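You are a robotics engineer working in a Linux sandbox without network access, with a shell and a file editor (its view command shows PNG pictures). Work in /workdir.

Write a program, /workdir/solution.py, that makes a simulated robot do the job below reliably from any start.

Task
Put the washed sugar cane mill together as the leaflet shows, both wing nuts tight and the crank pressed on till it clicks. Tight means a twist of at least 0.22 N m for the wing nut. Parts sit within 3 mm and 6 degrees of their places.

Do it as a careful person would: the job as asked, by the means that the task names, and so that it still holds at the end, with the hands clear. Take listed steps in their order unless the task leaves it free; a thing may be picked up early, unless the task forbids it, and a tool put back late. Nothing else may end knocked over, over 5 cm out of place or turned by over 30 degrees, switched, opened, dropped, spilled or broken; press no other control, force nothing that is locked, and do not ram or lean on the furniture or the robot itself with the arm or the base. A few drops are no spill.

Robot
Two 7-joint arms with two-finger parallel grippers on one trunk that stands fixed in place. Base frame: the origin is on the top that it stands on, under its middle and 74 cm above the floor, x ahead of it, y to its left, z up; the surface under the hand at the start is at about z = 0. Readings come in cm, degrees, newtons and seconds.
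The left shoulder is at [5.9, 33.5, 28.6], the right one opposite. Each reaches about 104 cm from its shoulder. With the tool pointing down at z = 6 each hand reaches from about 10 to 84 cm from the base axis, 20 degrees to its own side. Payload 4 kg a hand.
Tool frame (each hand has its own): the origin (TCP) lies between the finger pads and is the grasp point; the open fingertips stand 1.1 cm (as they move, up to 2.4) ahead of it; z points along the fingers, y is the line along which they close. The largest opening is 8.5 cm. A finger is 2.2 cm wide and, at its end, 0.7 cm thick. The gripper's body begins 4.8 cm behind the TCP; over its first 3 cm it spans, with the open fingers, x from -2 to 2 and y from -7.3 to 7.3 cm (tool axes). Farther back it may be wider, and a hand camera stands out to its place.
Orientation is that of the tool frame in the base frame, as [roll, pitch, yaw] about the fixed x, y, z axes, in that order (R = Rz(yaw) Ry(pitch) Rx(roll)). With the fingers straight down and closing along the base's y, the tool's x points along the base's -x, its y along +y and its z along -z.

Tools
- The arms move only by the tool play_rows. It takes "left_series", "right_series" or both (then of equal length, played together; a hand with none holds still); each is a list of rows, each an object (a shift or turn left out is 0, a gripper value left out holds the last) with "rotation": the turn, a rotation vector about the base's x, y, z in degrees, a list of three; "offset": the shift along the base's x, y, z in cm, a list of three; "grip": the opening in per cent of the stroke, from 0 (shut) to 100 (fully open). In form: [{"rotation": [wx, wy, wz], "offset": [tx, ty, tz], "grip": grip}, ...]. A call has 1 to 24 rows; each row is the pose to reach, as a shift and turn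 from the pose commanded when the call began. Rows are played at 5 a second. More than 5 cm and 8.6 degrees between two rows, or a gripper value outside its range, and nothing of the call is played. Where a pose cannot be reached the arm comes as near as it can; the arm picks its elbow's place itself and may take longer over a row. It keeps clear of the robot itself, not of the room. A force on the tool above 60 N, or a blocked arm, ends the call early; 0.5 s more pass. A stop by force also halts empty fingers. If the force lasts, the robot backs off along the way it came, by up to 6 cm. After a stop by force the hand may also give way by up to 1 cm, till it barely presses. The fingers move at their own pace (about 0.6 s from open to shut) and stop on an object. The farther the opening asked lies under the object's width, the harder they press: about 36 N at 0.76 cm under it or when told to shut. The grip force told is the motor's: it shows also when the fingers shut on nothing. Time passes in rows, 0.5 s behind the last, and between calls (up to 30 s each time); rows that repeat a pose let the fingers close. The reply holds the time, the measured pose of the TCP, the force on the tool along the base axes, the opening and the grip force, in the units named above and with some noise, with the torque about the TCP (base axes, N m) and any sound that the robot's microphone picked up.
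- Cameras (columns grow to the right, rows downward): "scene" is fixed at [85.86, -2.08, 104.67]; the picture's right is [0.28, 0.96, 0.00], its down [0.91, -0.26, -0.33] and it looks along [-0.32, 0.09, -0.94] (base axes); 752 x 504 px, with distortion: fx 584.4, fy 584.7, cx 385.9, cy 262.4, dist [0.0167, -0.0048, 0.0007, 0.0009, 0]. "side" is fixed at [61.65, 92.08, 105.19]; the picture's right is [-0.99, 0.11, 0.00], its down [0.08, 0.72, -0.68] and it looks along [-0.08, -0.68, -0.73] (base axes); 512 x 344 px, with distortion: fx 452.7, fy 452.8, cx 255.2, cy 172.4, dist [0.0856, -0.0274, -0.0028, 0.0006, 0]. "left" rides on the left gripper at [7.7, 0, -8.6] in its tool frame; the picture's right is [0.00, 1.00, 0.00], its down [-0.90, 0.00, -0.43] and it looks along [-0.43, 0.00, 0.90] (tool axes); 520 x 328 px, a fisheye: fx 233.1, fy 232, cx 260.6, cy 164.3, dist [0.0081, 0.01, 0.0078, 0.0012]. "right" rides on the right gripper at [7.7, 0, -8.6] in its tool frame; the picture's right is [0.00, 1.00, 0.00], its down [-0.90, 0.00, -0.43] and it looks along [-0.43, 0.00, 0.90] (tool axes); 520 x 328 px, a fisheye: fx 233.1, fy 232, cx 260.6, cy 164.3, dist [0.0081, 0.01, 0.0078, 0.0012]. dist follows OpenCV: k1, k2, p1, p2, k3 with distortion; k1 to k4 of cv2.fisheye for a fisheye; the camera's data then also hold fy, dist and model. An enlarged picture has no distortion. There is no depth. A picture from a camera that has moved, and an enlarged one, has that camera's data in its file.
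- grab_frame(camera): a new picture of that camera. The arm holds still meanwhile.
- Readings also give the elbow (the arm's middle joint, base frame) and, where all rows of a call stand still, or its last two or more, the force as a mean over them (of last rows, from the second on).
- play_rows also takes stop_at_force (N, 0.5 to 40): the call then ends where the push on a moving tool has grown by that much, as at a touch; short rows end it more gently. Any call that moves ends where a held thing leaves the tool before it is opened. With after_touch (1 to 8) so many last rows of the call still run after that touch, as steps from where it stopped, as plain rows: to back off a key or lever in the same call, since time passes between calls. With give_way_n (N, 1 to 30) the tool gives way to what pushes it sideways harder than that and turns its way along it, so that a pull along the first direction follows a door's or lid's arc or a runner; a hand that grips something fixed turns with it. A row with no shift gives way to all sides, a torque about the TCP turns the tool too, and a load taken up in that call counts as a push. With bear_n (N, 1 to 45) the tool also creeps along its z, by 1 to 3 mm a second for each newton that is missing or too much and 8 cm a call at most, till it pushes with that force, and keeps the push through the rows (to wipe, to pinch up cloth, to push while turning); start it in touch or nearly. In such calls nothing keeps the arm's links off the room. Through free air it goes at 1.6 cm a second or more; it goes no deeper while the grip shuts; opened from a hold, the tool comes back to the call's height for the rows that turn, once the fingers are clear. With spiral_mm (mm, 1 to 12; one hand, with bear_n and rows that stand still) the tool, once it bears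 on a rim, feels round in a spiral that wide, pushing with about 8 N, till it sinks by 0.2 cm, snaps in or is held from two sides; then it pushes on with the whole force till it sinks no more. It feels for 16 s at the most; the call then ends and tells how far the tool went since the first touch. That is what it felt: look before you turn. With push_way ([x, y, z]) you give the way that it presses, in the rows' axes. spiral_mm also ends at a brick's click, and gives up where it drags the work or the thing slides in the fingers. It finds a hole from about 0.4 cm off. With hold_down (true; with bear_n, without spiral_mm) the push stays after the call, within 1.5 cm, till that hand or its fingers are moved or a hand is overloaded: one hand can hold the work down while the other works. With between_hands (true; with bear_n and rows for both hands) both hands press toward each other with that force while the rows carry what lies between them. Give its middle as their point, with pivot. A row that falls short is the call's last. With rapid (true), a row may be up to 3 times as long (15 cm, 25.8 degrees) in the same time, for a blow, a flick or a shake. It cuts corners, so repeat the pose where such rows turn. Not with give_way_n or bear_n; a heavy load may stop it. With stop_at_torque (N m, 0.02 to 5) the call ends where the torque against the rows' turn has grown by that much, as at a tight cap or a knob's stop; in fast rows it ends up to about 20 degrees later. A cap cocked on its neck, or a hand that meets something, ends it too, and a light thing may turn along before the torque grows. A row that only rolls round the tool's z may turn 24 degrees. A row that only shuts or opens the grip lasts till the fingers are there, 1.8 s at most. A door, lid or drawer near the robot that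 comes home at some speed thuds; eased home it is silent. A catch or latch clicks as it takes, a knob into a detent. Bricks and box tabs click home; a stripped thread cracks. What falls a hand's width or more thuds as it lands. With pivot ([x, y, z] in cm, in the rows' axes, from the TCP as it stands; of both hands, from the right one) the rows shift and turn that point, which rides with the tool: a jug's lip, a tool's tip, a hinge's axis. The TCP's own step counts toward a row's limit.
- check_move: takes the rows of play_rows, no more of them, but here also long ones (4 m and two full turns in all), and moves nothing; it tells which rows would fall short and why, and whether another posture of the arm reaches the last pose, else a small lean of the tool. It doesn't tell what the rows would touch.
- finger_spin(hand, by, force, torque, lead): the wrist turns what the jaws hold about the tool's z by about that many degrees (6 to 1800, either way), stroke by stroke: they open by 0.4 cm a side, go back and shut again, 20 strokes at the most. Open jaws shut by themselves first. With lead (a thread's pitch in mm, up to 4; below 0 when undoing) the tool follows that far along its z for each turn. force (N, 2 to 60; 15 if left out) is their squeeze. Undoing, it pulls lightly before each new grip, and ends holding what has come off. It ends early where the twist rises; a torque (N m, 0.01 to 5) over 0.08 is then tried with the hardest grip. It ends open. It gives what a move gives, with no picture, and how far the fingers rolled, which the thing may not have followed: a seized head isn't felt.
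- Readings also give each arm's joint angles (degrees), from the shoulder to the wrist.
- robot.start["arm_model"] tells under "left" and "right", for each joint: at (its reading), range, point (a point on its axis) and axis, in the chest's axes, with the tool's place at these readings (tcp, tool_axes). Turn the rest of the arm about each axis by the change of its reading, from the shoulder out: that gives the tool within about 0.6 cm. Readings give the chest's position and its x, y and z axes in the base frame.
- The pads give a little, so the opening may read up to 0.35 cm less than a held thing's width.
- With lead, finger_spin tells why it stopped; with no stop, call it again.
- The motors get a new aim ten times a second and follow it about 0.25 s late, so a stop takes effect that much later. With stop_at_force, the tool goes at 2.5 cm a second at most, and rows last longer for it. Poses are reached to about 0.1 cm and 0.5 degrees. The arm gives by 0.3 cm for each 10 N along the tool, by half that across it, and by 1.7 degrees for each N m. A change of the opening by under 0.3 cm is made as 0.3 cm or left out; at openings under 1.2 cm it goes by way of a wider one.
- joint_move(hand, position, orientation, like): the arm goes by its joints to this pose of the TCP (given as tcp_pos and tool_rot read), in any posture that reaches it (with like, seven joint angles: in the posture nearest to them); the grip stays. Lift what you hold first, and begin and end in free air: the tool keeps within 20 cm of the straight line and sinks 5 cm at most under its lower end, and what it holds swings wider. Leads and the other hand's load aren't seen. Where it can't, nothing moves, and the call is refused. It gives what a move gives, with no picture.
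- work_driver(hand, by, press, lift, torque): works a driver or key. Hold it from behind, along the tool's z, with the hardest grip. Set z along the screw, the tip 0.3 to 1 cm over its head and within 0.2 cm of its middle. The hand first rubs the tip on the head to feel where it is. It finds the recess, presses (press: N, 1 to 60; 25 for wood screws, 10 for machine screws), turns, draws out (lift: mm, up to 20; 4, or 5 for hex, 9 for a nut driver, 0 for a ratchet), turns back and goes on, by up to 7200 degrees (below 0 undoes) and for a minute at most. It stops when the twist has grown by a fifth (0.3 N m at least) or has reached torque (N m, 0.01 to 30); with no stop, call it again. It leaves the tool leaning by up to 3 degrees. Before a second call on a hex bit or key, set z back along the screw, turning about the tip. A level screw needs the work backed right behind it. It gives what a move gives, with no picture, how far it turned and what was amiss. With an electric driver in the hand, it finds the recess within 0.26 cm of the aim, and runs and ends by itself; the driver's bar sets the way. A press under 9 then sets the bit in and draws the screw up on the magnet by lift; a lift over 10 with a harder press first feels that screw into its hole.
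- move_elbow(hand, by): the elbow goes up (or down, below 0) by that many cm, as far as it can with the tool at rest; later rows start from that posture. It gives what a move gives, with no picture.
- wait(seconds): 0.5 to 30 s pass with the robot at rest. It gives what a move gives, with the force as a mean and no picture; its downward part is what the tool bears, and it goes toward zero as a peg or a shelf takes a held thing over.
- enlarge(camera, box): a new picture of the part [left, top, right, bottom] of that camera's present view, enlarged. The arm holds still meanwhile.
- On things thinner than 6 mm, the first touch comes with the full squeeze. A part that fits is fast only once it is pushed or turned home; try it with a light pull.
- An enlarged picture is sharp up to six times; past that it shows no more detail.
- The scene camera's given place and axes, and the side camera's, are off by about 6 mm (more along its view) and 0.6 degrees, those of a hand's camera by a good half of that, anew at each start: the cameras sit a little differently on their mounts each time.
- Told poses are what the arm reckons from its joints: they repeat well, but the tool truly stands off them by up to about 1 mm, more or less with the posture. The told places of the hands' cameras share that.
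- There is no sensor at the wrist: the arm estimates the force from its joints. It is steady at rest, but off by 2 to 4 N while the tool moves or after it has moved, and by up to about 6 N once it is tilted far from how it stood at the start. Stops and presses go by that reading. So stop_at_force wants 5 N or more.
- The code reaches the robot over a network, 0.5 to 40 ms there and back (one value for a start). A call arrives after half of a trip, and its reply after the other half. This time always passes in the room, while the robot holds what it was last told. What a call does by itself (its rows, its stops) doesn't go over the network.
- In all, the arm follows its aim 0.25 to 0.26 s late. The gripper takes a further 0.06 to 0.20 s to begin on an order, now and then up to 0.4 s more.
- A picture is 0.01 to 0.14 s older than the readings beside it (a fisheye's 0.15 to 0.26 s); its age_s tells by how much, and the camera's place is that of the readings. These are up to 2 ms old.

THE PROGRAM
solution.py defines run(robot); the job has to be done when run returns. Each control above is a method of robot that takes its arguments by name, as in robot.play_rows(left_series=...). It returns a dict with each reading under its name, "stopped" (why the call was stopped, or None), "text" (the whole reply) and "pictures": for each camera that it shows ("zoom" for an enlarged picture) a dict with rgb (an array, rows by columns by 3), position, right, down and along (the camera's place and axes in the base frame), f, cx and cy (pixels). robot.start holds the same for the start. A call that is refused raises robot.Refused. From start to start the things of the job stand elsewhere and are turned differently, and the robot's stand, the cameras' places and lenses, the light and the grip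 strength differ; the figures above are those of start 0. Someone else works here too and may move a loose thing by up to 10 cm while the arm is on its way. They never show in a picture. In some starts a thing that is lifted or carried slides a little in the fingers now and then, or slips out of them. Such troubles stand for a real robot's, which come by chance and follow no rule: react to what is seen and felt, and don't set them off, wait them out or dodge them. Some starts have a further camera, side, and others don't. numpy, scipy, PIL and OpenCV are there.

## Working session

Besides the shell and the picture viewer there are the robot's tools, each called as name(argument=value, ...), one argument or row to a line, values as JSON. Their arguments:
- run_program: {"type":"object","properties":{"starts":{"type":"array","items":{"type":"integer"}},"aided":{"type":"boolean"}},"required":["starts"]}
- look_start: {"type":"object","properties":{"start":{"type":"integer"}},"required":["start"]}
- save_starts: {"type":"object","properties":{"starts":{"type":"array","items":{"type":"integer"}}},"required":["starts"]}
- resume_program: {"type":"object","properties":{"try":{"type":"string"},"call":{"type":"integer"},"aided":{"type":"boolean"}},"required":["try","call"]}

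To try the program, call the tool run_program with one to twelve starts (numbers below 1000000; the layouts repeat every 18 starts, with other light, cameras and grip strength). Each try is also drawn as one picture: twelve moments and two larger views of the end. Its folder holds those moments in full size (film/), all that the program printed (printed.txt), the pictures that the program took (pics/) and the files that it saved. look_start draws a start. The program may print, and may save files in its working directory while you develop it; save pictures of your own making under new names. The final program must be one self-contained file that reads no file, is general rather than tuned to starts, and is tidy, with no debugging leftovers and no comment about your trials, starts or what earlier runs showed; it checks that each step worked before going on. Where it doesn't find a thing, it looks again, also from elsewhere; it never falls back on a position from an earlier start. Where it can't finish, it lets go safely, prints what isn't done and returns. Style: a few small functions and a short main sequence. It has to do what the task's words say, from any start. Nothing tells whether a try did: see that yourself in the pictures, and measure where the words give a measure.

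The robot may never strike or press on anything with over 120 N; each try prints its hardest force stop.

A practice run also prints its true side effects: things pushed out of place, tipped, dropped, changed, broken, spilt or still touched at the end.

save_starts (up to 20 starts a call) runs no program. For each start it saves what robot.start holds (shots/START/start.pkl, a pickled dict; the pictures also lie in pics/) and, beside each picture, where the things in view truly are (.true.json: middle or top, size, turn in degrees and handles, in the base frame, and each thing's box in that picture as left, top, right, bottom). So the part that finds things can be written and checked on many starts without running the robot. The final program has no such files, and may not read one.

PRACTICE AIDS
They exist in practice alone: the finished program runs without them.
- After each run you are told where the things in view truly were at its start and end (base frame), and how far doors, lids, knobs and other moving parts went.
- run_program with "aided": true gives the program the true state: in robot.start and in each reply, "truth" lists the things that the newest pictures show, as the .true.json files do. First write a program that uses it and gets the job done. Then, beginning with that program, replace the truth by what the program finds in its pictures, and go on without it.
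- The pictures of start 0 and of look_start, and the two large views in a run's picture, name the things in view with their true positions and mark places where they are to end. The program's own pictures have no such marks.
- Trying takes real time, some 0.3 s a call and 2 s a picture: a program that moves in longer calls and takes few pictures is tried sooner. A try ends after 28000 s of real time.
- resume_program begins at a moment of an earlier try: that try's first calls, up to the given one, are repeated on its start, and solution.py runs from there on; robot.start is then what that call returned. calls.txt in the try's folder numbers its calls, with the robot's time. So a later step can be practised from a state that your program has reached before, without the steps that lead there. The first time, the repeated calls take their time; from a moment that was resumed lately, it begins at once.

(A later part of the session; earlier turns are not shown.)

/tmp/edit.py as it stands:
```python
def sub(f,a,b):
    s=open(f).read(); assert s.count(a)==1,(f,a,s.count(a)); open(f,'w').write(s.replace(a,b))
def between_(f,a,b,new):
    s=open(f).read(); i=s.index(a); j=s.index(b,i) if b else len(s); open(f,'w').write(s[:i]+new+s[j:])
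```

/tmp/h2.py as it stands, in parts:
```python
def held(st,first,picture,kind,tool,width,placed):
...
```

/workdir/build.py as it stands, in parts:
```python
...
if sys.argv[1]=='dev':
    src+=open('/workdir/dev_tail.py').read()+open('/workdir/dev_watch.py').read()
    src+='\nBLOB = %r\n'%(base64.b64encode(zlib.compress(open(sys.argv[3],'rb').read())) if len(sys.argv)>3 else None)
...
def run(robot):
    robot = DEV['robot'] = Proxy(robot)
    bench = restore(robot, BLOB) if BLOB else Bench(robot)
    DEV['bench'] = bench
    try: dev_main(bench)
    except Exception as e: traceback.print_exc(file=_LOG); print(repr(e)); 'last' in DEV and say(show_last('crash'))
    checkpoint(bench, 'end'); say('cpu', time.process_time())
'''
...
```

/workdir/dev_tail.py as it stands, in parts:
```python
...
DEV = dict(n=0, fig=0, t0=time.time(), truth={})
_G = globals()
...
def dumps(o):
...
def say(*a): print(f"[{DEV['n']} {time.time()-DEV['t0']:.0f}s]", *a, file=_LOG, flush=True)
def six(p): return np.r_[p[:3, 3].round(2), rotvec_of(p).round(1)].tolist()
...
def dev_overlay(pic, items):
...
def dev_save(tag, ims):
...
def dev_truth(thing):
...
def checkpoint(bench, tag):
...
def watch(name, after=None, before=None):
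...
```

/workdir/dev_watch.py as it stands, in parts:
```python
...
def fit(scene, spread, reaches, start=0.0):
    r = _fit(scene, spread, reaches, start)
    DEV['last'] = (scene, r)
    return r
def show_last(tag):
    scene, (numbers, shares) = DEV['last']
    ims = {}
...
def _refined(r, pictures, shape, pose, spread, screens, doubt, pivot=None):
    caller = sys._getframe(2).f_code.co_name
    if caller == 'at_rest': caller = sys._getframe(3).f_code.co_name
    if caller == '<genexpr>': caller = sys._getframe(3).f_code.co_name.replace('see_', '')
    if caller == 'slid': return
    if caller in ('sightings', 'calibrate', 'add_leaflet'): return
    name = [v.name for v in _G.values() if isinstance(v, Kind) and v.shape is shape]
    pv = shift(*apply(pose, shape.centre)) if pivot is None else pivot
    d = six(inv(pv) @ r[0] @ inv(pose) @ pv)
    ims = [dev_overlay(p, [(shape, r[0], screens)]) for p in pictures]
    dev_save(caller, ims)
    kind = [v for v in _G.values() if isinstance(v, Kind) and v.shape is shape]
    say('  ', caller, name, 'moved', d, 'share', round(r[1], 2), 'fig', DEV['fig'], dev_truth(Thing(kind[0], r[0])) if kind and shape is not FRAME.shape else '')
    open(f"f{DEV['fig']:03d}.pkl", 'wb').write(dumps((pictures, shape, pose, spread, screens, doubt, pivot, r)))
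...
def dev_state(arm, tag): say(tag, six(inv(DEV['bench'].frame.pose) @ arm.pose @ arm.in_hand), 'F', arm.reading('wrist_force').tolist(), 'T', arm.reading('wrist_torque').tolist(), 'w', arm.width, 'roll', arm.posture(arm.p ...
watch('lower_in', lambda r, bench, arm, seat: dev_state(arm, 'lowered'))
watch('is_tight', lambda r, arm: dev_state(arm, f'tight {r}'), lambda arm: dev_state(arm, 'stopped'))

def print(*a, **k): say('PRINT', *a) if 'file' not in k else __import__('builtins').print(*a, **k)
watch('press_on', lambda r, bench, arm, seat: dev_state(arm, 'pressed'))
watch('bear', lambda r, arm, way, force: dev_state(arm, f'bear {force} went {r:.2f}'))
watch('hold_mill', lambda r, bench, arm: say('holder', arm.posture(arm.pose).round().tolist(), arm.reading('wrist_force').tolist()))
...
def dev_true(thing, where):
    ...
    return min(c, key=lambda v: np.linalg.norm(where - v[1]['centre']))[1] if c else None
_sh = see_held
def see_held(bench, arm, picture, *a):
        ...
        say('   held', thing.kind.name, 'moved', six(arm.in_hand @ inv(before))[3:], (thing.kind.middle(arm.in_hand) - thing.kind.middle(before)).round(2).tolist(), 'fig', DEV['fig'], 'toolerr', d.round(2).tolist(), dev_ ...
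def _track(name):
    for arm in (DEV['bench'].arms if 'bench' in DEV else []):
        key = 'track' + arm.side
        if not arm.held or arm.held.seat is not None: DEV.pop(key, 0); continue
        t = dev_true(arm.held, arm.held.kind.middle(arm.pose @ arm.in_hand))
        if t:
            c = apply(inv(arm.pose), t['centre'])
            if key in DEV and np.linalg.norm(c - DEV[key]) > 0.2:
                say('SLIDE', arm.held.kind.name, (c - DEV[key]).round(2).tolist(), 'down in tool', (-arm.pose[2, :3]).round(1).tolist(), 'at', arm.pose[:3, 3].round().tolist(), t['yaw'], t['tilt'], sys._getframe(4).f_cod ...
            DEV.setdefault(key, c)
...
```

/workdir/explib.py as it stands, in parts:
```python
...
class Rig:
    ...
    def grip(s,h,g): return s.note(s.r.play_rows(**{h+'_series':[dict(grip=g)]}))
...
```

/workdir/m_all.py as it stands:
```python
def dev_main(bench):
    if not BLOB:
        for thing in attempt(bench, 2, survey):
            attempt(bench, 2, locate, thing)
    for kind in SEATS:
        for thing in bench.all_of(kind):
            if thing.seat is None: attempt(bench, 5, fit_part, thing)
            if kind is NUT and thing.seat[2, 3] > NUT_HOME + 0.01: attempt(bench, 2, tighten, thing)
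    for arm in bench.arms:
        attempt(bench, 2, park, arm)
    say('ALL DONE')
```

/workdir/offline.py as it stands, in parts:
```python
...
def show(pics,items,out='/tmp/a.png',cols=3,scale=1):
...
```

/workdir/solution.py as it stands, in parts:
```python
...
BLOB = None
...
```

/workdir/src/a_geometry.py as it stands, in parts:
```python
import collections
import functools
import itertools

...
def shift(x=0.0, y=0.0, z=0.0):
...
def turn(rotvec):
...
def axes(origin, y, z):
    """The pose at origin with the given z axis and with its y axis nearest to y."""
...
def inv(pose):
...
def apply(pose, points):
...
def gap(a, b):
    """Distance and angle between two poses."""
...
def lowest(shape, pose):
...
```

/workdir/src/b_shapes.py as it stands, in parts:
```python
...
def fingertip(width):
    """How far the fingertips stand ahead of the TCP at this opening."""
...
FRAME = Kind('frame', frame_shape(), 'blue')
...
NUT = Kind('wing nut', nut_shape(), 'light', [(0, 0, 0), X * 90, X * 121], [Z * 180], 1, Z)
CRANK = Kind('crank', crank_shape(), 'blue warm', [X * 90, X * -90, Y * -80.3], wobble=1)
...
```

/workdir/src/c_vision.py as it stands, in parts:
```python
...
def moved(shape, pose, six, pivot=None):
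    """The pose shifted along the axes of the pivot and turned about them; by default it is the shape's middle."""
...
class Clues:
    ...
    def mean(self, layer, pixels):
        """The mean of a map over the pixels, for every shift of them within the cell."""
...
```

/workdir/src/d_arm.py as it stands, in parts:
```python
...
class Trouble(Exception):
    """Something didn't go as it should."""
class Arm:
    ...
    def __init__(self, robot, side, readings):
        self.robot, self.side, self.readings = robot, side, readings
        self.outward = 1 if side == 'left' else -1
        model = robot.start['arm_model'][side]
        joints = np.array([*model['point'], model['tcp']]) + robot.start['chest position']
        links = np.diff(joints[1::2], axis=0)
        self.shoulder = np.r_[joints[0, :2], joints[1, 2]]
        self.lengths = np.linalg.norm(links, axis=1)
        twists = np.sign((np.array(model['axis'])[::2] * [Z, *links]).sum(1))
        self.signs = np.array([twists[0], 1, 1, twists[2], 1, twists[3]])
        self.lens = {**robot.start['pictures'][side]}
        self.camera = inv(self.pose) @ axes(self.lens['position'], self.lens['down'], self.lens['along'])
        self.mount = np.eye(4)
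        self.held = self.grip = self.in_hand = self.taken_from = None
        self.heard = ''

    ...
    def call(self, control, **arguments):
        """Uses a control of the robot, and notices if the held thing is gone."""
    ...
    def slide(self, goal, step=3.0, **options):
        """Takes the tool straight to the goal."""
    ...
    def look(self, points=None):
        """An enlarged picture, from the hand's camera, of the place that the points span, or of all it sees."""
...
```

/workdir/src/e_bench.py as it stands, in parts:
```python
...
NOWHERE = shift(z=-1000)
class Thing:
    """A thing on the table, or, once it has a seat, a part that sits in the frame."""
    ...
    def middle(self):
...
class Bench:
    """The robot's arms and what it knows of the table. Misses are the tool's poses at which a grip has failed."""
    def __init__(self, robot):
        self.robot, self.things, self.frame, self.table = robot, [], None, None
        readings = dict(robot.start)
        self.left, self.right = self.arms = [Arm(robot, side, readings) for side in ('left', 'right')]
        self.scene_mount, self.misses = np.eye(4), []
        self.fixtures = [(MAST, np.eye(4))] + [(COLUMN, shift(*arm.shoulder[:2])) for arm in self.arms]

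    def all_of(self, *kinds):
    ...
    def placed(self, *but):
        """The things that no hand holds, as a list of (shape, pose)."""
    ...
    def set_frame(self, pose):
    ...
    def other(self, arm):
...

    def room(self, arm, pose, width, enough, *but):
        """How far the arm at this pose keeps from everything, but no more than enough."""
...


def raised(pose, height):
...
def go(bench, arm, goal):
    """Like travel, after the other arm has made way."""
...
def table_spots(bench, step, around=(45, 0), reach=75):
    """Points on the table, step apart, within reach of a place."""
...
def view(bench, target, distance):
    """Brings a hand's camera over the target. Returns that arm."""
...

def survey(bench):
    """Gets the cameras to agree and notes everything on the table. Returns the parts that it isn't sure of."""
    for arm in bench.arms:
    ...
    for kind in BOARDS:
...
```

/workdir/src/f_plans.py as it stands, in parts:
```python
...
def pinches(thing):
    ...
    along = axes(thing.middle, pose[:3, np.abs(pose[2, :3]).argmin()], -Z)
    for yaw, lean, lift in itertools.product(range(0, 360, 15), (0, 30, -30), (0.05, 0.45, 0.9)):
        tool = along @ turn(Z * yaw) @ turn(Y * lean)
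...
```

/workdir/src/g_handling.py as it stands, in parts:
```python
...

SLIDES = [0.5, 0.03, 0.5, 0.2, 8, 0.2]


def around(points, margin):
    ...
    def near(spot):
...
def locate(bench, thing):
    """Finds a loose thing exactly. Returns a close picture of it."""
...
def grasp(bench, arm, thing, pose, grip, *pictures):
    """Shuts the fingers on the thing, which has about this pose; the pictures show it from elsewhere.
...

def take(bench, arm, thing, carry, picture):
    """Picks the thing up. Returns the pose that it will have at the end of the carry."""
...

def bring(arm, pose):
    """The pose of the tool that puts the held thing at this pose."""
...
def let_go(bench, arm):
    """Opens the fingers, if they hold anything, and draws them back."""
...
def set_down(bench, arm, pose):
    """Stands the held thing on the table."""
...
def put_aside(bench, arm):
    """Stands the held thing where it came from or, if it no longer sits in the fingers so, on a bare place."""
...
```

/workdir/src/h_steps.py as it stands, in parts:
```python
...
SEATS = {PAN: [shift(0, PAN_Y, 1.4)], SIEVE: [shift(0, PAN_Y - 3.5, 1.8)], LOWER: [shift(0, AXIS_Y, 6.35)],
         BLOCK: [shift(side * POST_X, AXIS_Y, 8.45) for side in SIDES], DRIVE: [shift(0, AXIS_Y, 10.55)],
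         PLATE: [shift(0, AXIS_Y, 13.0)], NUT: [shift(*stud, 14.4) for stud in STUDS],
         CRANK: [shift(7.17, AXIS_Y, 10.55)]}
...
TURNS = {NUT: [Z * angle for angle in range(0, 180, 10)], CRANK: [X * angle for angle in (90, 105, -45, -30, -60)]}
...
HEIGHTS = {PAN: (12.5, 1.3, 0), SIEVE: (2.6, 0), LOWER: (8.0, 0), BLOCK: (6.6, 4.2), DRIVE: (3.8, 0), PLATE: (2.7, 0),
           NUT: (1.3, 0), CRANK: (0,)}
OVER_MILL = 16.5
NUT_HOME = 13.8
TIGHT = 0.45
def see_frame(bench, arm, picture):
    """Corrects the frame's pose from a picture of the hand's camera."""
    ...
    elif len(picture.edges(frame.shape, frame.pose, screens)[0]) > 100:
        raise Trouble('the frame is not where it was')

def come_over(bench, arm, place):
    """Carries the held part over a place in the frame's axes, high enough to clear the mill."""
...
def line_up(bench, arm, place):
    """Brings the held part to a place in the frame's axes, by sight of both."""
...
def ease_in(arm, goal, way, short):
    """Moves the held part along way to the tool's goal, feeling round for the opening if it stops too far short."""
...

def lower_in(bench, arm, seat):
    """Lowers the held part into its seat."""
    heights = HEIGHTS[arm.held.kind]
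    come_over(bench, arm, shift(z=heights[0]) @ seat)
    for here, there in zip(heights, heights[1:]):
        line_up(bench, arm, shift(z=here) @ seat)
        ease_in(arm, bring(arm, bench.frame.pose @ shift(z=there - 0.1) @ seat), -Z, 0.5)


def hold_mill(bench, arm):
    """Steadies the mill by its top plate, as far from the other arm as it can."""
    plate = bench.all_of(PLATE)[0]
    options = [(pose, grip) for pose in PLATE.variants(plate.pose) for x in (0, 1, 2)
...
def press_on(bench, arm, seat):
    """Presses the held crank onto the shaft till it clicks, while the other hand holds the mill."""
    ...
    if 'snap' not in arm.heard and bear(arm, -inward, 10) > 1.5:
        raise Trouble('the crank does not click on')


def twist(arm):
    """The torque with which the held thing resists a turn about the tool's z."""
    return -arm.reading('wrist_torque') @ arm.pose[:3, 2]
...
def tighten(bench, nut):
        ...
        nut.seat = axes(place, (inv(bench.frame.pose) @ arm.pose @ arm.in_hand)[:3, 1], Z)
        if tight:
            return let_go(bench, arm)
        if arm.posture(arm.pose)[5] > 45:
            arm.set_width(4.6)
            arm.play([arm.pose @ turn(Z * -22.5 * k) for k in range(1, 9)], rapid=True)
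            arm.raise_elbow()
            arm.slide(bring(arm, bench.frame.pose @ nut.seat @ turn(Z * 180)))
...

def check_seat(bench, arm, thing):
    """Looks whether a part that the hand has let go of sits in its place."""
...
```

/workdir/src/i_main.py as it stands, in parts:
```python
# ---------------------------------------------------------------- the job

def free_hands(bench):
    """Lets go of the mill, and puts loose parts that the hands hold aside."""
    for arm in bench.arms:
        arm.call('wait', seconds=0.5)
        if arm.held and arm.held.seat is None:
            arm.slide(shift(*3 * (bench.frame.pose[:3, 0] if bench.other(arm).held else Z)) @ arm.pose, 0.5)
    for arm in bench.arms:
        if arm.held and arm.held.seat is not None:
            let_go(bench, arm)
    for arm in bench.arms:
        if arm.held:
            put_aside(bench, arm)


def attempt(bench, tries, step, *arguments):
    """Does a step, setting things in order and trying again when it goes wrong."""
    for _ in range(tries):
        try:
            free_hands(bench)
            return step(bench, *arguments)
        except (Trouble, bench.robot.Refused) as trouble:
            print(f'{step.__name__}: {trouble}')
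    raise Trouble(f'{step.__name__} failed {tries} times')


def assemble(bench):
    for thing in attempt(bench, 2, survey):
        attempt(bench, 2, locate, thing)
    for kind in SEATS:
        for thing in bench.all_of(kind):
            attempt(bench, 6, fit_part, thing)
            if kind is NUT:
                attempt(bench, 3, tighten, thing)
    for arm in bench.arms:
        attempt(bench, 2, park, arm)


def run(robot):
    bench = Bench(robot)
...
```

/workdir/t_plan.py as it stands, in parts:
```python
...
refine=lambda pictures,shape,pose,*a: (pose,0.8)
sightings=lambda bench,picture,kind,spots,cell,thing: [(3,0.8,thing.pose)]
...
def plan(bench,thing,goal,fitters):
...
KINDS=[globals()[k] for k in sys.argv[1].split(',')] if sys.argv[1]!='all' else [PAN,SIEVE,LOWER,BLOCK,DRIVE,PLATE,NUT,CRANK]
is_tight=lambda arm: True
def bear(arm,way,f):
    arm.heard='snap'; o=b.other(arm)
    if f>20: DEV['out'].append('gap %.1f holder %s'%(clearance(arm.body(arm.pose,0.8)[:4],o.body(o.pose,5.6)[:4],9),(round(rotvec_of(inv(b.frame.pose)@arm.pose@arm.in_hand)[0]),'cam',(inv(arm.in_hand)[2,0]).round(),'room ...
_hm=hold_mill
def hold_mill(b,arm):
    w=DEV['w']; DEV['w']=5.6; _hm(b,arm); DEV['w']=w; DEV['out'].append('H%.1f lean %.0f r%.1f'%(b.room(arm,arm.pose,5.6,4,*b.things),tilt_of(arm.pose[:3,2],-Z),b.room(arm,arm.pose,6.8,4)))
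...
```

```bash
cd /workdir && cat > /tmp/e4.py <<'E'
exec(open('/tmp/edit.py').read())
d,e,f,g,h,i=(f'/workdir/src/{n}.py' for n in ('d_arm','e_bench','f_plans','g_handling','h_steps','i_main'))
sub(d,"self.held = self.grip = self.in_hand = self.taken_from = None","self.held = self.grip = self.in_hand = self.bias = self.taken_from = None")
sub(e,'''    def room(self''','''    def over_mill(self, point):
        return (np.abs(apply(inv(self.frame.pose), point)[:2]) < FRAME.shape.high[:2]).all()

    def room(self''')
sub(e,"def survey(bench):",'''def find_frame(bench):
    """Looks for the frame anew, around the place where it was."""
    frame, seated = bench.frame, [thing for thing in bench.things if thing.seat is not None]
    picture = view(bench, frame.middle, 36).look()
    seen = sightings(bench, picture, FRAME, table_spots(bench, 7, frame.middle, 14), 4.5, frame, *seated)
    if not seen or seen[0][0] < 1:
        raise Trouble('the frame is not to be seen')
    bench.set_frame(seen[0][2])
    bench.frame_moved = False


def survey(bench):''')
sub(e,"self.scene_mount, self.misses = np.eye(4), []","self.scene_mount, self.misses, self.frame_moved = np.eye(4), [], False")
sub(f,"(0, 30, -30), (0.05","(0, 15, -15, 30, -30), (0.05")
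sub(f,"[:8])","[:16])")
sub(g,"SLIDES = [0.5, 0.03, 0.5, 0.2, 8, 0.2]\n","OVER_MILL = 16.5\n")
sub(h,"OVER_MILL = 16.5\n","")
between_(g,"def take(bench","def bring",'''def lift(bench, arm):
    """Lifts the held thing off what it stands on, or out of the mill."""
    pose = arm.pose @ arm.in_hand
    rise = (OVER_MILL - lowest(arm.held.shape, pose)) * bench.over_mill(arm.held.kind.middle(pose))
    arm.slide(shift(z=max(rise, 3)) @ arm.pose, 1.0)


def take(bench, arm, thing, carry, picture):
    """Picks the thing up. Returns the pose that it will have at the end of the carry."""
    rolled = grasp(bench, arm, thing, carry.start, carry.grip, picture)
    if carry.grip.final:
        see_gripped(bench, arm, arm.look(around(thing.corners, 0.5)))
    lift(bench, arm)
    return carry.end @ rolled


def fit_held(bench, arm, picture, spread, doubt, angle=0):
    """Like refine, for the held thing: it moves between the pads, from a start that is turned there by angle."""
    thing, tool = arm.held, arm.pose
    pads = axes(apply(tool, (0, 0, fingertip(arm.width) - 0.7)), tool[:3, 1], Z - tool[:3, 1] * tool[2, 1])
    start = moved(thing.shape, tool @ arm.bias @ arm.in_hand, np.r_[0, 0, 0, Y * angle], pads)
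    roll = 6 * np.abs((inv(pads) @ start)[:3, 2]) * (thing.kind is NUT and arm.width > 1)
    level, down, swing = spread
    return refine([picture], thing.shape, start, [level, 0.03, down, *(roll + (0.2, swing, 0.2))], bench.placed(), doubt, pads)


def see_gripped(bench, arm, picture):
    """Learns how the thing sits in the fingers while it still stands at a known height, and so by how much it
    looks farther from the camera than it is."""
    thing, arm.bias = arm.held, np.eye(4)
    seen, share = fit_held(bench, arm, picture, (0.4, 0.4, 0.2), 0.6)
    if share < 0.25:
        raise Trouble(f'the {thing.kind.name} sits askew in the fingers')
    sight = thing.kind.middle(seen) - picture.pose[:3, 3]
    arm.bias = shift(*sight @ arm.pose[:3, :3] * (thing.kind.middle(seen) - thing.middle)[2] / min(sight[2], -5))
    arm.in_hand = inv(arm.pose @ arm.bias) @ seen


def see_held(bench, arm, picture):
    """Corrects where the held thing sits in the fingers. The more it would have slid, the clearer that has to show."""
    fits = [fit_held(bench, arm, picture, spread, doubt)
            for spread, doubt in (((0.02, 0.02, 0.2), 0.6), ((0.02, 0.5, 2), 1.2), ((0.5, 0.5, 8), 1.2))]
    if max(share for _, share in fits) < 0.45:
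        fits += [fit_held(bench, arm, picture, (0.5, 0.5, 8), 1.2, angle) for angle in range(-75, 76, 10)]
    seen, share = fits[np.argmax([share - (0, 0.03, 0.15)[min(k, 2)] for k, (_, share) in enumerate(fits)])]
    arm.in_hand = inv(arm.pose @ arm.bias) @ seen
    arm.held.pose = arm.pose @ arm.in_hand
    if share < 0.25:
        raise Trouble(f'the {arm.held.kind.name} sits askew in the fingers')


''')
sub(h,"        raise Trouble('the frame is not where it was')","        bench.frame_moved = True\n        raise Trouble('the frame is not where it was')")
between_(h,"def check_seat","",'''def sits(bench, thing, seat, picture):
    """Whether the picture shows the part in this seat. Notes its pose, or NOWHERE if it isn't even near."""
    place = bench.frame.pose @ seat
    pose, share = refine([picture], thing.shape, place, [0.3, 0.3, 0.8, 3, 3, 3], bench.placed(thing), 1.5)
    if share > 0.45 and np.linalg.norm(thing.kind.middle(pose) - thing.kind.middle(place)) < 0.5:
        thing.seat, thing.pose = seat, place
        return True
    thing.seat, thing.pose = None, pose if share > 0.55 else shift(z=-lowest(thing.shape, place)) @ place
    return False


def free_seats(bench, kind):
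    """The places in the frame's axes that a part of this kind may still take, with all the turns allowed there."""
    taken = [other.seat for other in bench.all_of(kind) if other.seat is not None]
    return [seat @ turn(rotvec) for seat in SEATS[kind] for rotvec in TURNS.get(kind, [0 * Z])
            if all(gap(seat, other)[0] > 2 for other in taken)]


def find_part(bench, thing):
    """Finds a part: in the mill if it was last seen there, else on the table. Returns a close picture of it."""
    if thing.pose is not NOWHERE and bench.over_mill(thing.middle):
        seat = min(free_seats(bench, thing.kind), key=lambda seat: sum(thing.kind.gap(bench.frame.pose @ seat, thing.pose)))
        corners = apply(bench.frame.pose @ seat, thing.shape.corners)
        picture = view(bench, corners.mean(0), 24).look(around(corners, 1.5))
        if sits(bench, thing, seat, picture) or thing.corners[:, 2].min() > 0.5:
            return picture
    return locate(bench, thing)


def fit_part(bench, thing):
    """Carries a part to a free seat, by way of the table where it needs another grip."""
    kind, above = thing.kind, shift(z=HEIGHTS[thing.kind][-1])
    fitters = [arm for arm in bench.arms if kind is not CRANK or arm.outward * bench.frame.pose[1, 0] >= 0]
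    for _ in range(6):
        picture = find_part(bench, thing)
        if thing.seat is not None:
            return
        goals = [bench.frame.pose @ above @ seat for seat in free_seats(bench, kind)]
        arm, carry, final = plan(bench, thing, goals, fitters)
        end = take(bench, arm, thing, carry, picture)
        seat = inv(bench.frame.pose @ above) @ end
        if not final:
            set_down(bench, arm, end)
        elif kind is CRANK:
            return press_on(bench, arm, seat)
        elif lower_in(bench, arm, seat):
            return
    raise Trouble(f'the {kind.name} does not come to sit in its place')
''')
# move sits before lower_in
s=open(h).read(); a=s.index("def sits("); b=s.index("def free_seats("); blk=s[a:b]; s=s[:a]+s[b:]
s=s.replace("def lower_in(",blk+"def lower_in("); open(h,'w').write(s)
sub(h,'''"""Whether the picture shows the part in this seat. Notes its pose, or NOWHERE if it isn't even near."""''',
'''"""Whether the picture shows the part in this seat. If it isn't even near, it is taken to have fallen."""''')
between_(h,"def lower_in","def hold_mill",'''def lower_in(bench, arm, seat):
    """Lowers the held part into its seat and lets go. Tells whether it is then seen to sit there."""
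    thing, heights = arm.held, HEIGHTS[arm.held.kind]
    come_over(bench, arm, shift(z=heights[0]) @ seat)
    for here, there in zip(heights, heights[1:]):
        line_up(bench, arm, shift(z=here) @ seat)
        ease_in(arm, bring(arm, bench.frame.pose @ shift(z=there - 0.1) @ seat), -Z, 0.5)
    let_go(bench, arm)
    return sits(bench, thing, seat, arm.look(around(apply(bench.frame.pose @ seat, thing.shape.corners), 1.0)))


''')
sub(h,'''        raise Trouble('the crank does not click on')
''','''        raise Trouble('the crank does not click on')
    arm.held.seat = SEATS[CRANK][0]
    for hand in (arm, bench.other(arm)):
        let_go(bench, hand)
''')
sub(h,'''        if tight:
            return let_go(bench, arm)
''','''        if tight:
            let_go(bench, arm)
            if sits(bench, Thing(NUT, nut.pose), nut.seat, arm.look(around(nut.corners, 1.0))):
                return
            raise Trouble('the wing nut is stuck before it is down')
''')
open(i,'w').write('''# ---------------------------------------------------------------- the job

def set_in_order(bench):
    """Lets go of the mill, puts loose parts that the hands hold aside, and finds the frame if it has moved."""
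    loose = [arm for arm in bench.arms if arm.held and arm.held.seat is None]
    for arm in loose:
        arm.call('wait', seconds=0.5)
        if bench.other(arm).held:
            arm.slide(shift(*3 * bench.frame.pose[:3, 0]) @ arm.pose, 0.5)
        lift(bench, arm)
    for arm in bench.arms:
        if arm not in loose:
            let_go(bench, arm)
    for arm in loose:
        put_aside(bench, arm)
    if bench.frame_moved:
        find_frame(bench)


def attempt(bench, tries, step, *arguments):
    """Does a step, setting things in order and trying again when it goes wrong."""
    for _ in range(tries):
        try:
            set_in_order(bench)
            return step(bench, *arguments)
        except (Trouble, bench.robot.Refused) as trouble:
            print(f'{step.__name__}: {trouble}')
    raise Trouble(f'{step.__name__} has failed {tries} times')


def withdraw(bench, arm):
    """Takes the hand clear. What it can't put aside, it lowers till it touches and leaves there."""
    try:
        attempt(bench, 2, park, arm)
    except Trouble:
        with contextlib.suppress(Trouble, bench.robot.Refused):
            if arm.held:
                arm.slide(shift(z=-arm.pose[2, 3]) @ arm.pose, 0.5, stop_at_force=6)
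                let_go(bench, arm)
            arm.slide(raised(arm.pose, 30), stop_at_force=10)


def run(robot):
    bench = Bench(robot)
    to_do = [(step, kind, k) for kind, seats in SEATS.items() for k in range(len(seats))
             for step in ((fit_part, tighten) if kind is NUT else (fit_part,))]
    try:
        for doubtful in attempt(bench, 3, survey):
            attempt(bench, 2, locate, doubtful)
        while to_do:
            step, kind, k = to_do[0]
            attempt(bench, 7, step, bench.all_of(kind)[k])
            to_do.pop(0)
        print('The mill is put together: both wing nuts are tight and the crank has clicked on.')
    except Trouble as trouble:
        print(f'Stopped, as {trouble}. Not done:', ', '.join(f'{step.__name__} ({kind.name})' for step, kind, _ in to_do))
    for arm in bench.arms:
        withdraw(bench, arm)
''')
sub('/workdir/src/a_geometry.py',"import collections\n","import collections\nimport contextlib\n")
w='/workdir/dev_watch.py'
sub(w,"    if caller == 'slid': return\n","    if caller == 'fit_held': return\n")
between_(w,"_sh = see_held","def _track",'''def _heldwatch(f):
  def g(bench, arm, picture):
    thing, before = arm.held, arm.in_hand
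    t = dev_true(thing, thing.kind.middle(arm.pose @ before))
    try: f(bench, arm, picture)
    finally:
        dev_save('held', [dev_overlay(picture, [(thing.shape, arm.pose @ arm.bias @ arm.in_hand, bench.placed())])])
        open(f"h{DEV['fig']:03d}.pkl", 'wb').write(dumps((picture, thing.kind, arm.pose, before, arm.width, bench.placed(), t, (), DEV.get('takes', 0))))
        d = inv(arm.pose)[:3, :3] @ (thing.kind.middle(arm.pose @ arm.in_hand) - t['centre']) if t else np.zeros(3)
        say('   held', thing.kind.name, 'moved', six(arm.in_hand @ inv(before))[3:], (thing.kind.middle(arm.in_hand) - thing.kind.middle(before)).round(2).tolist(), 'fig', DEV['fig'], 'toolerr', d.round(2).tolist(), 'bias', round(arm.bias[2, 3], 2), dev_truth(thing))
  return g
see_held, see_gripped = _heldwatch(see_held), _heldwatch(see_gripped)
''')
sub(w,"watch('lower_in', lambda r, bench, arm, seat: dev_state(arm, 'lowered'))\n","watch('sits', lambda r, bench, thing, seat, pic: r or say('PRINT NOT SITTING', thing.kind.name))\n")
sub(w,"watch('press_on', lambda r, bench, arm, seat: dev_state(arm, 'pressed'))\n","")
sub('/workdir/dev_tail.py',"        return r\n    _G[name] = g","        return r\n    g.__name__ = name\n    _G[name] = g")
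open('/workdir/m_all.py','w').write('''_run = run
def dev_main(bench):
    if not BLOB:
        _G['Bench'] = lambda robot: bench
        try: _run(bench.robot)
        finally: _G['Bench'] = type(bench)
        return
    for kind in SEATS:
        for thing in bench.all_of(kind):
            if thing.seat is None: attempt(bench, 5, fit_part, thing)
            if kind is NUT and thing.seat[2, 3] > NUT_HOME + 0.01: attempt(bench, 2, tighten, thing)
    for arm in bench.arms:
        attempt(bench, 2, park, arm)
    say('ALL DONE')
''')
t='/workdir/t_plan.py'
sub(t,"is_tight=lambda arm: True","is_tight=lambda arm: True\ndef see_gripped(bench,arm,p): arm.bias=np.eye(4)\ndef see_frame(*a): pass")
E
python3 /tmp/e4.py && python3 - <<'E'
s=open('/workdir/m_all.py').read()
s=s.replace("""        _G['Bench'] = lambda robot: bench
        try: _run(bench.robot)
        finally: _G['Bench'] = type(bench)
        return""","""        init = Bench.__init__
        def keep(self, robot): init(self, robot); DEV['bench'] = self
        Bench.__init__ = keep
        return _run(bench.robot)""")
open('/workdir/m_all.py','w').write(s)
s=open('/workdir/build.py').read()
s=s.replace("checkpoint(bench, 'end')","checkpoint(DEV['bench'], 'end')")
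open('/workdir/build.py','w').write(s)
E
(timeout 570 python3 t_plan.py all 0 1 > /tmp/p1.txt 2>&1 & timeout 570 python3 t_plan.py all 11 5 > /tmp/p2.txt 2>&1; wait); cat /tmp/p1.txt /tmp/p2.txt | sed 's/np.float64//g; s/H-.*rows/rows/'; python3 build.py dev m_all.py
```

```text
<string>:736: UserWarning: Gimbal lock detected. Setting third angle to zero since it is not possible to uniquely determine all angles.
0 yaw 117 | pan r1(59) | sieve r0(27) | roller l1(76) | block r0(74) | block r0(91) | roller l1(49) | plate r0(37) | nut r3(109) | nut lP@50,17(374) l3(90) | crank l0(119) rows 1063 slack (3, 'left', [-60.0, 30.0, 137.0, 34.0, 20.0, 128.0])
1 yaw 69 | pan r1(61) | sieve r0(26) | roller l0(44) | block r0(78) | block r0(77) | roller l1(34) | plate r0(41) | nut lP@53,46(399) l3(93) | nut l0(40) | crank l0(95) rows 988 slack (8, 'right', [8.0, 29.0, 115.0, -45.0, 22.0, 78.0])
<string>:736: UserWarning: Gimbal lock detected. Setting third angle to zero since it is not possible to uniquely determine all angles.
11 yaw 125 | pan r3(75) | sieve r1(27) | roller l1(75) | block r0(73) | block r0(72) | roller l5(76) | plate r0(32) | nut r3(93) | nut lP@51,16(314 7s) lP@51,16(181 9s) lP@51,16(181 9s) lP@51,16(181 9s) lP@51,16(181 9s) lP@51,16(181 9s) !!! the wing nut does not come to sit in its place @[50. 15.  1.] | crank l0(118) rows 1141 slack (3, 'left', [-13.0, 40.0, 137.0, 29.0, 33.0, 3.0])
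5 yaw 99 | pan r0(71) | sieve r0(27) | roller l0(45) | block l19@53,-27(169) r0(72) | block r0(75) | roller l1(33) | plate r0(30) | nut lP@48,56(281) l3(89) | nut l3@50,-18(112) r3(90) | crank l0(96) rows 1299 slack (11, 'right', [3.0, 26.0, 115.0, 42.0, 25.0, -78.0])
1879 lines
```

```bash
cd /workdir; ls; wc -l src/*.py; cat build.py lg.sh
```

```text
__pycache__
benches
build.py
dev_tail.py
dev_watch.py
devlib.py
explib.py
figs.py
fitframe.py
fitparts.py
frame_fit.pkl
lg.sh
m_all.py
meas.py
mkbench.py
mont.py
offline.py
old
pics
runs
shots
solution.py
src
start0
t_cal.py
t_held.py
t_plan.py
t_survey.py
th.sh
tr.py
  213 src/a_geometry.py
  185 src/b_shapes.py
  246 src/c_vision.py
  143 src/d_arm.py
  286 src/e_bench.py
  142 src/f_plans.py
  171 src/g_handling.py
  214 src/h_steps.py
   58 src/i_main.py
 1658 total
"""build.py final | build.py dev MAIN.py [checkpoint.pkl]"""
import glob,sys,base64,zlib
src='\n\n'.join(open(f).read().rstrip('\n')+'\n' for f in sorted(glob.glob('/workdir/src/[a-z]_*.py')))
if sys.argv[1]=='dev':
    src+=open('/workdir/dev_tail.py').read()+open('/workdir/dev_watch.py').read()
    src+='\nBLOB = %r\n'%(base64.b64encode(zlib.compress(open(sys.argv[3],'rb').read())) if len(sys.argv)>3 else None)
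    src+=open(sys.argv[2]).read()
    src+='''
def run(robot):
    robot = DEV['robot'] = Proxy(robot)
    bench = restore(robot, BLOB) if BLOB else Bench(robot)
    DEV['bench'] = bench
    try: dev_main(bench)
    except Exception as e: traceback.print_exc(file=_LOG); print(repr(e)); 'last' in DEV and say(show_last('crash'))
    checkpoint(DEV['bench'], 'end'); say('cpu', time.process_time())
'''
open('/workdir/solution.py','w').write(src); compile(src,'solution.py','exec'); print(len(src.split('\n')),'lines')
#!/bin/bash
grep -v "final \[\|^ *[~^]*$" runs/$1*/log.txt | sed 's/, /,/g' | cut -c1-${2:-220}
```

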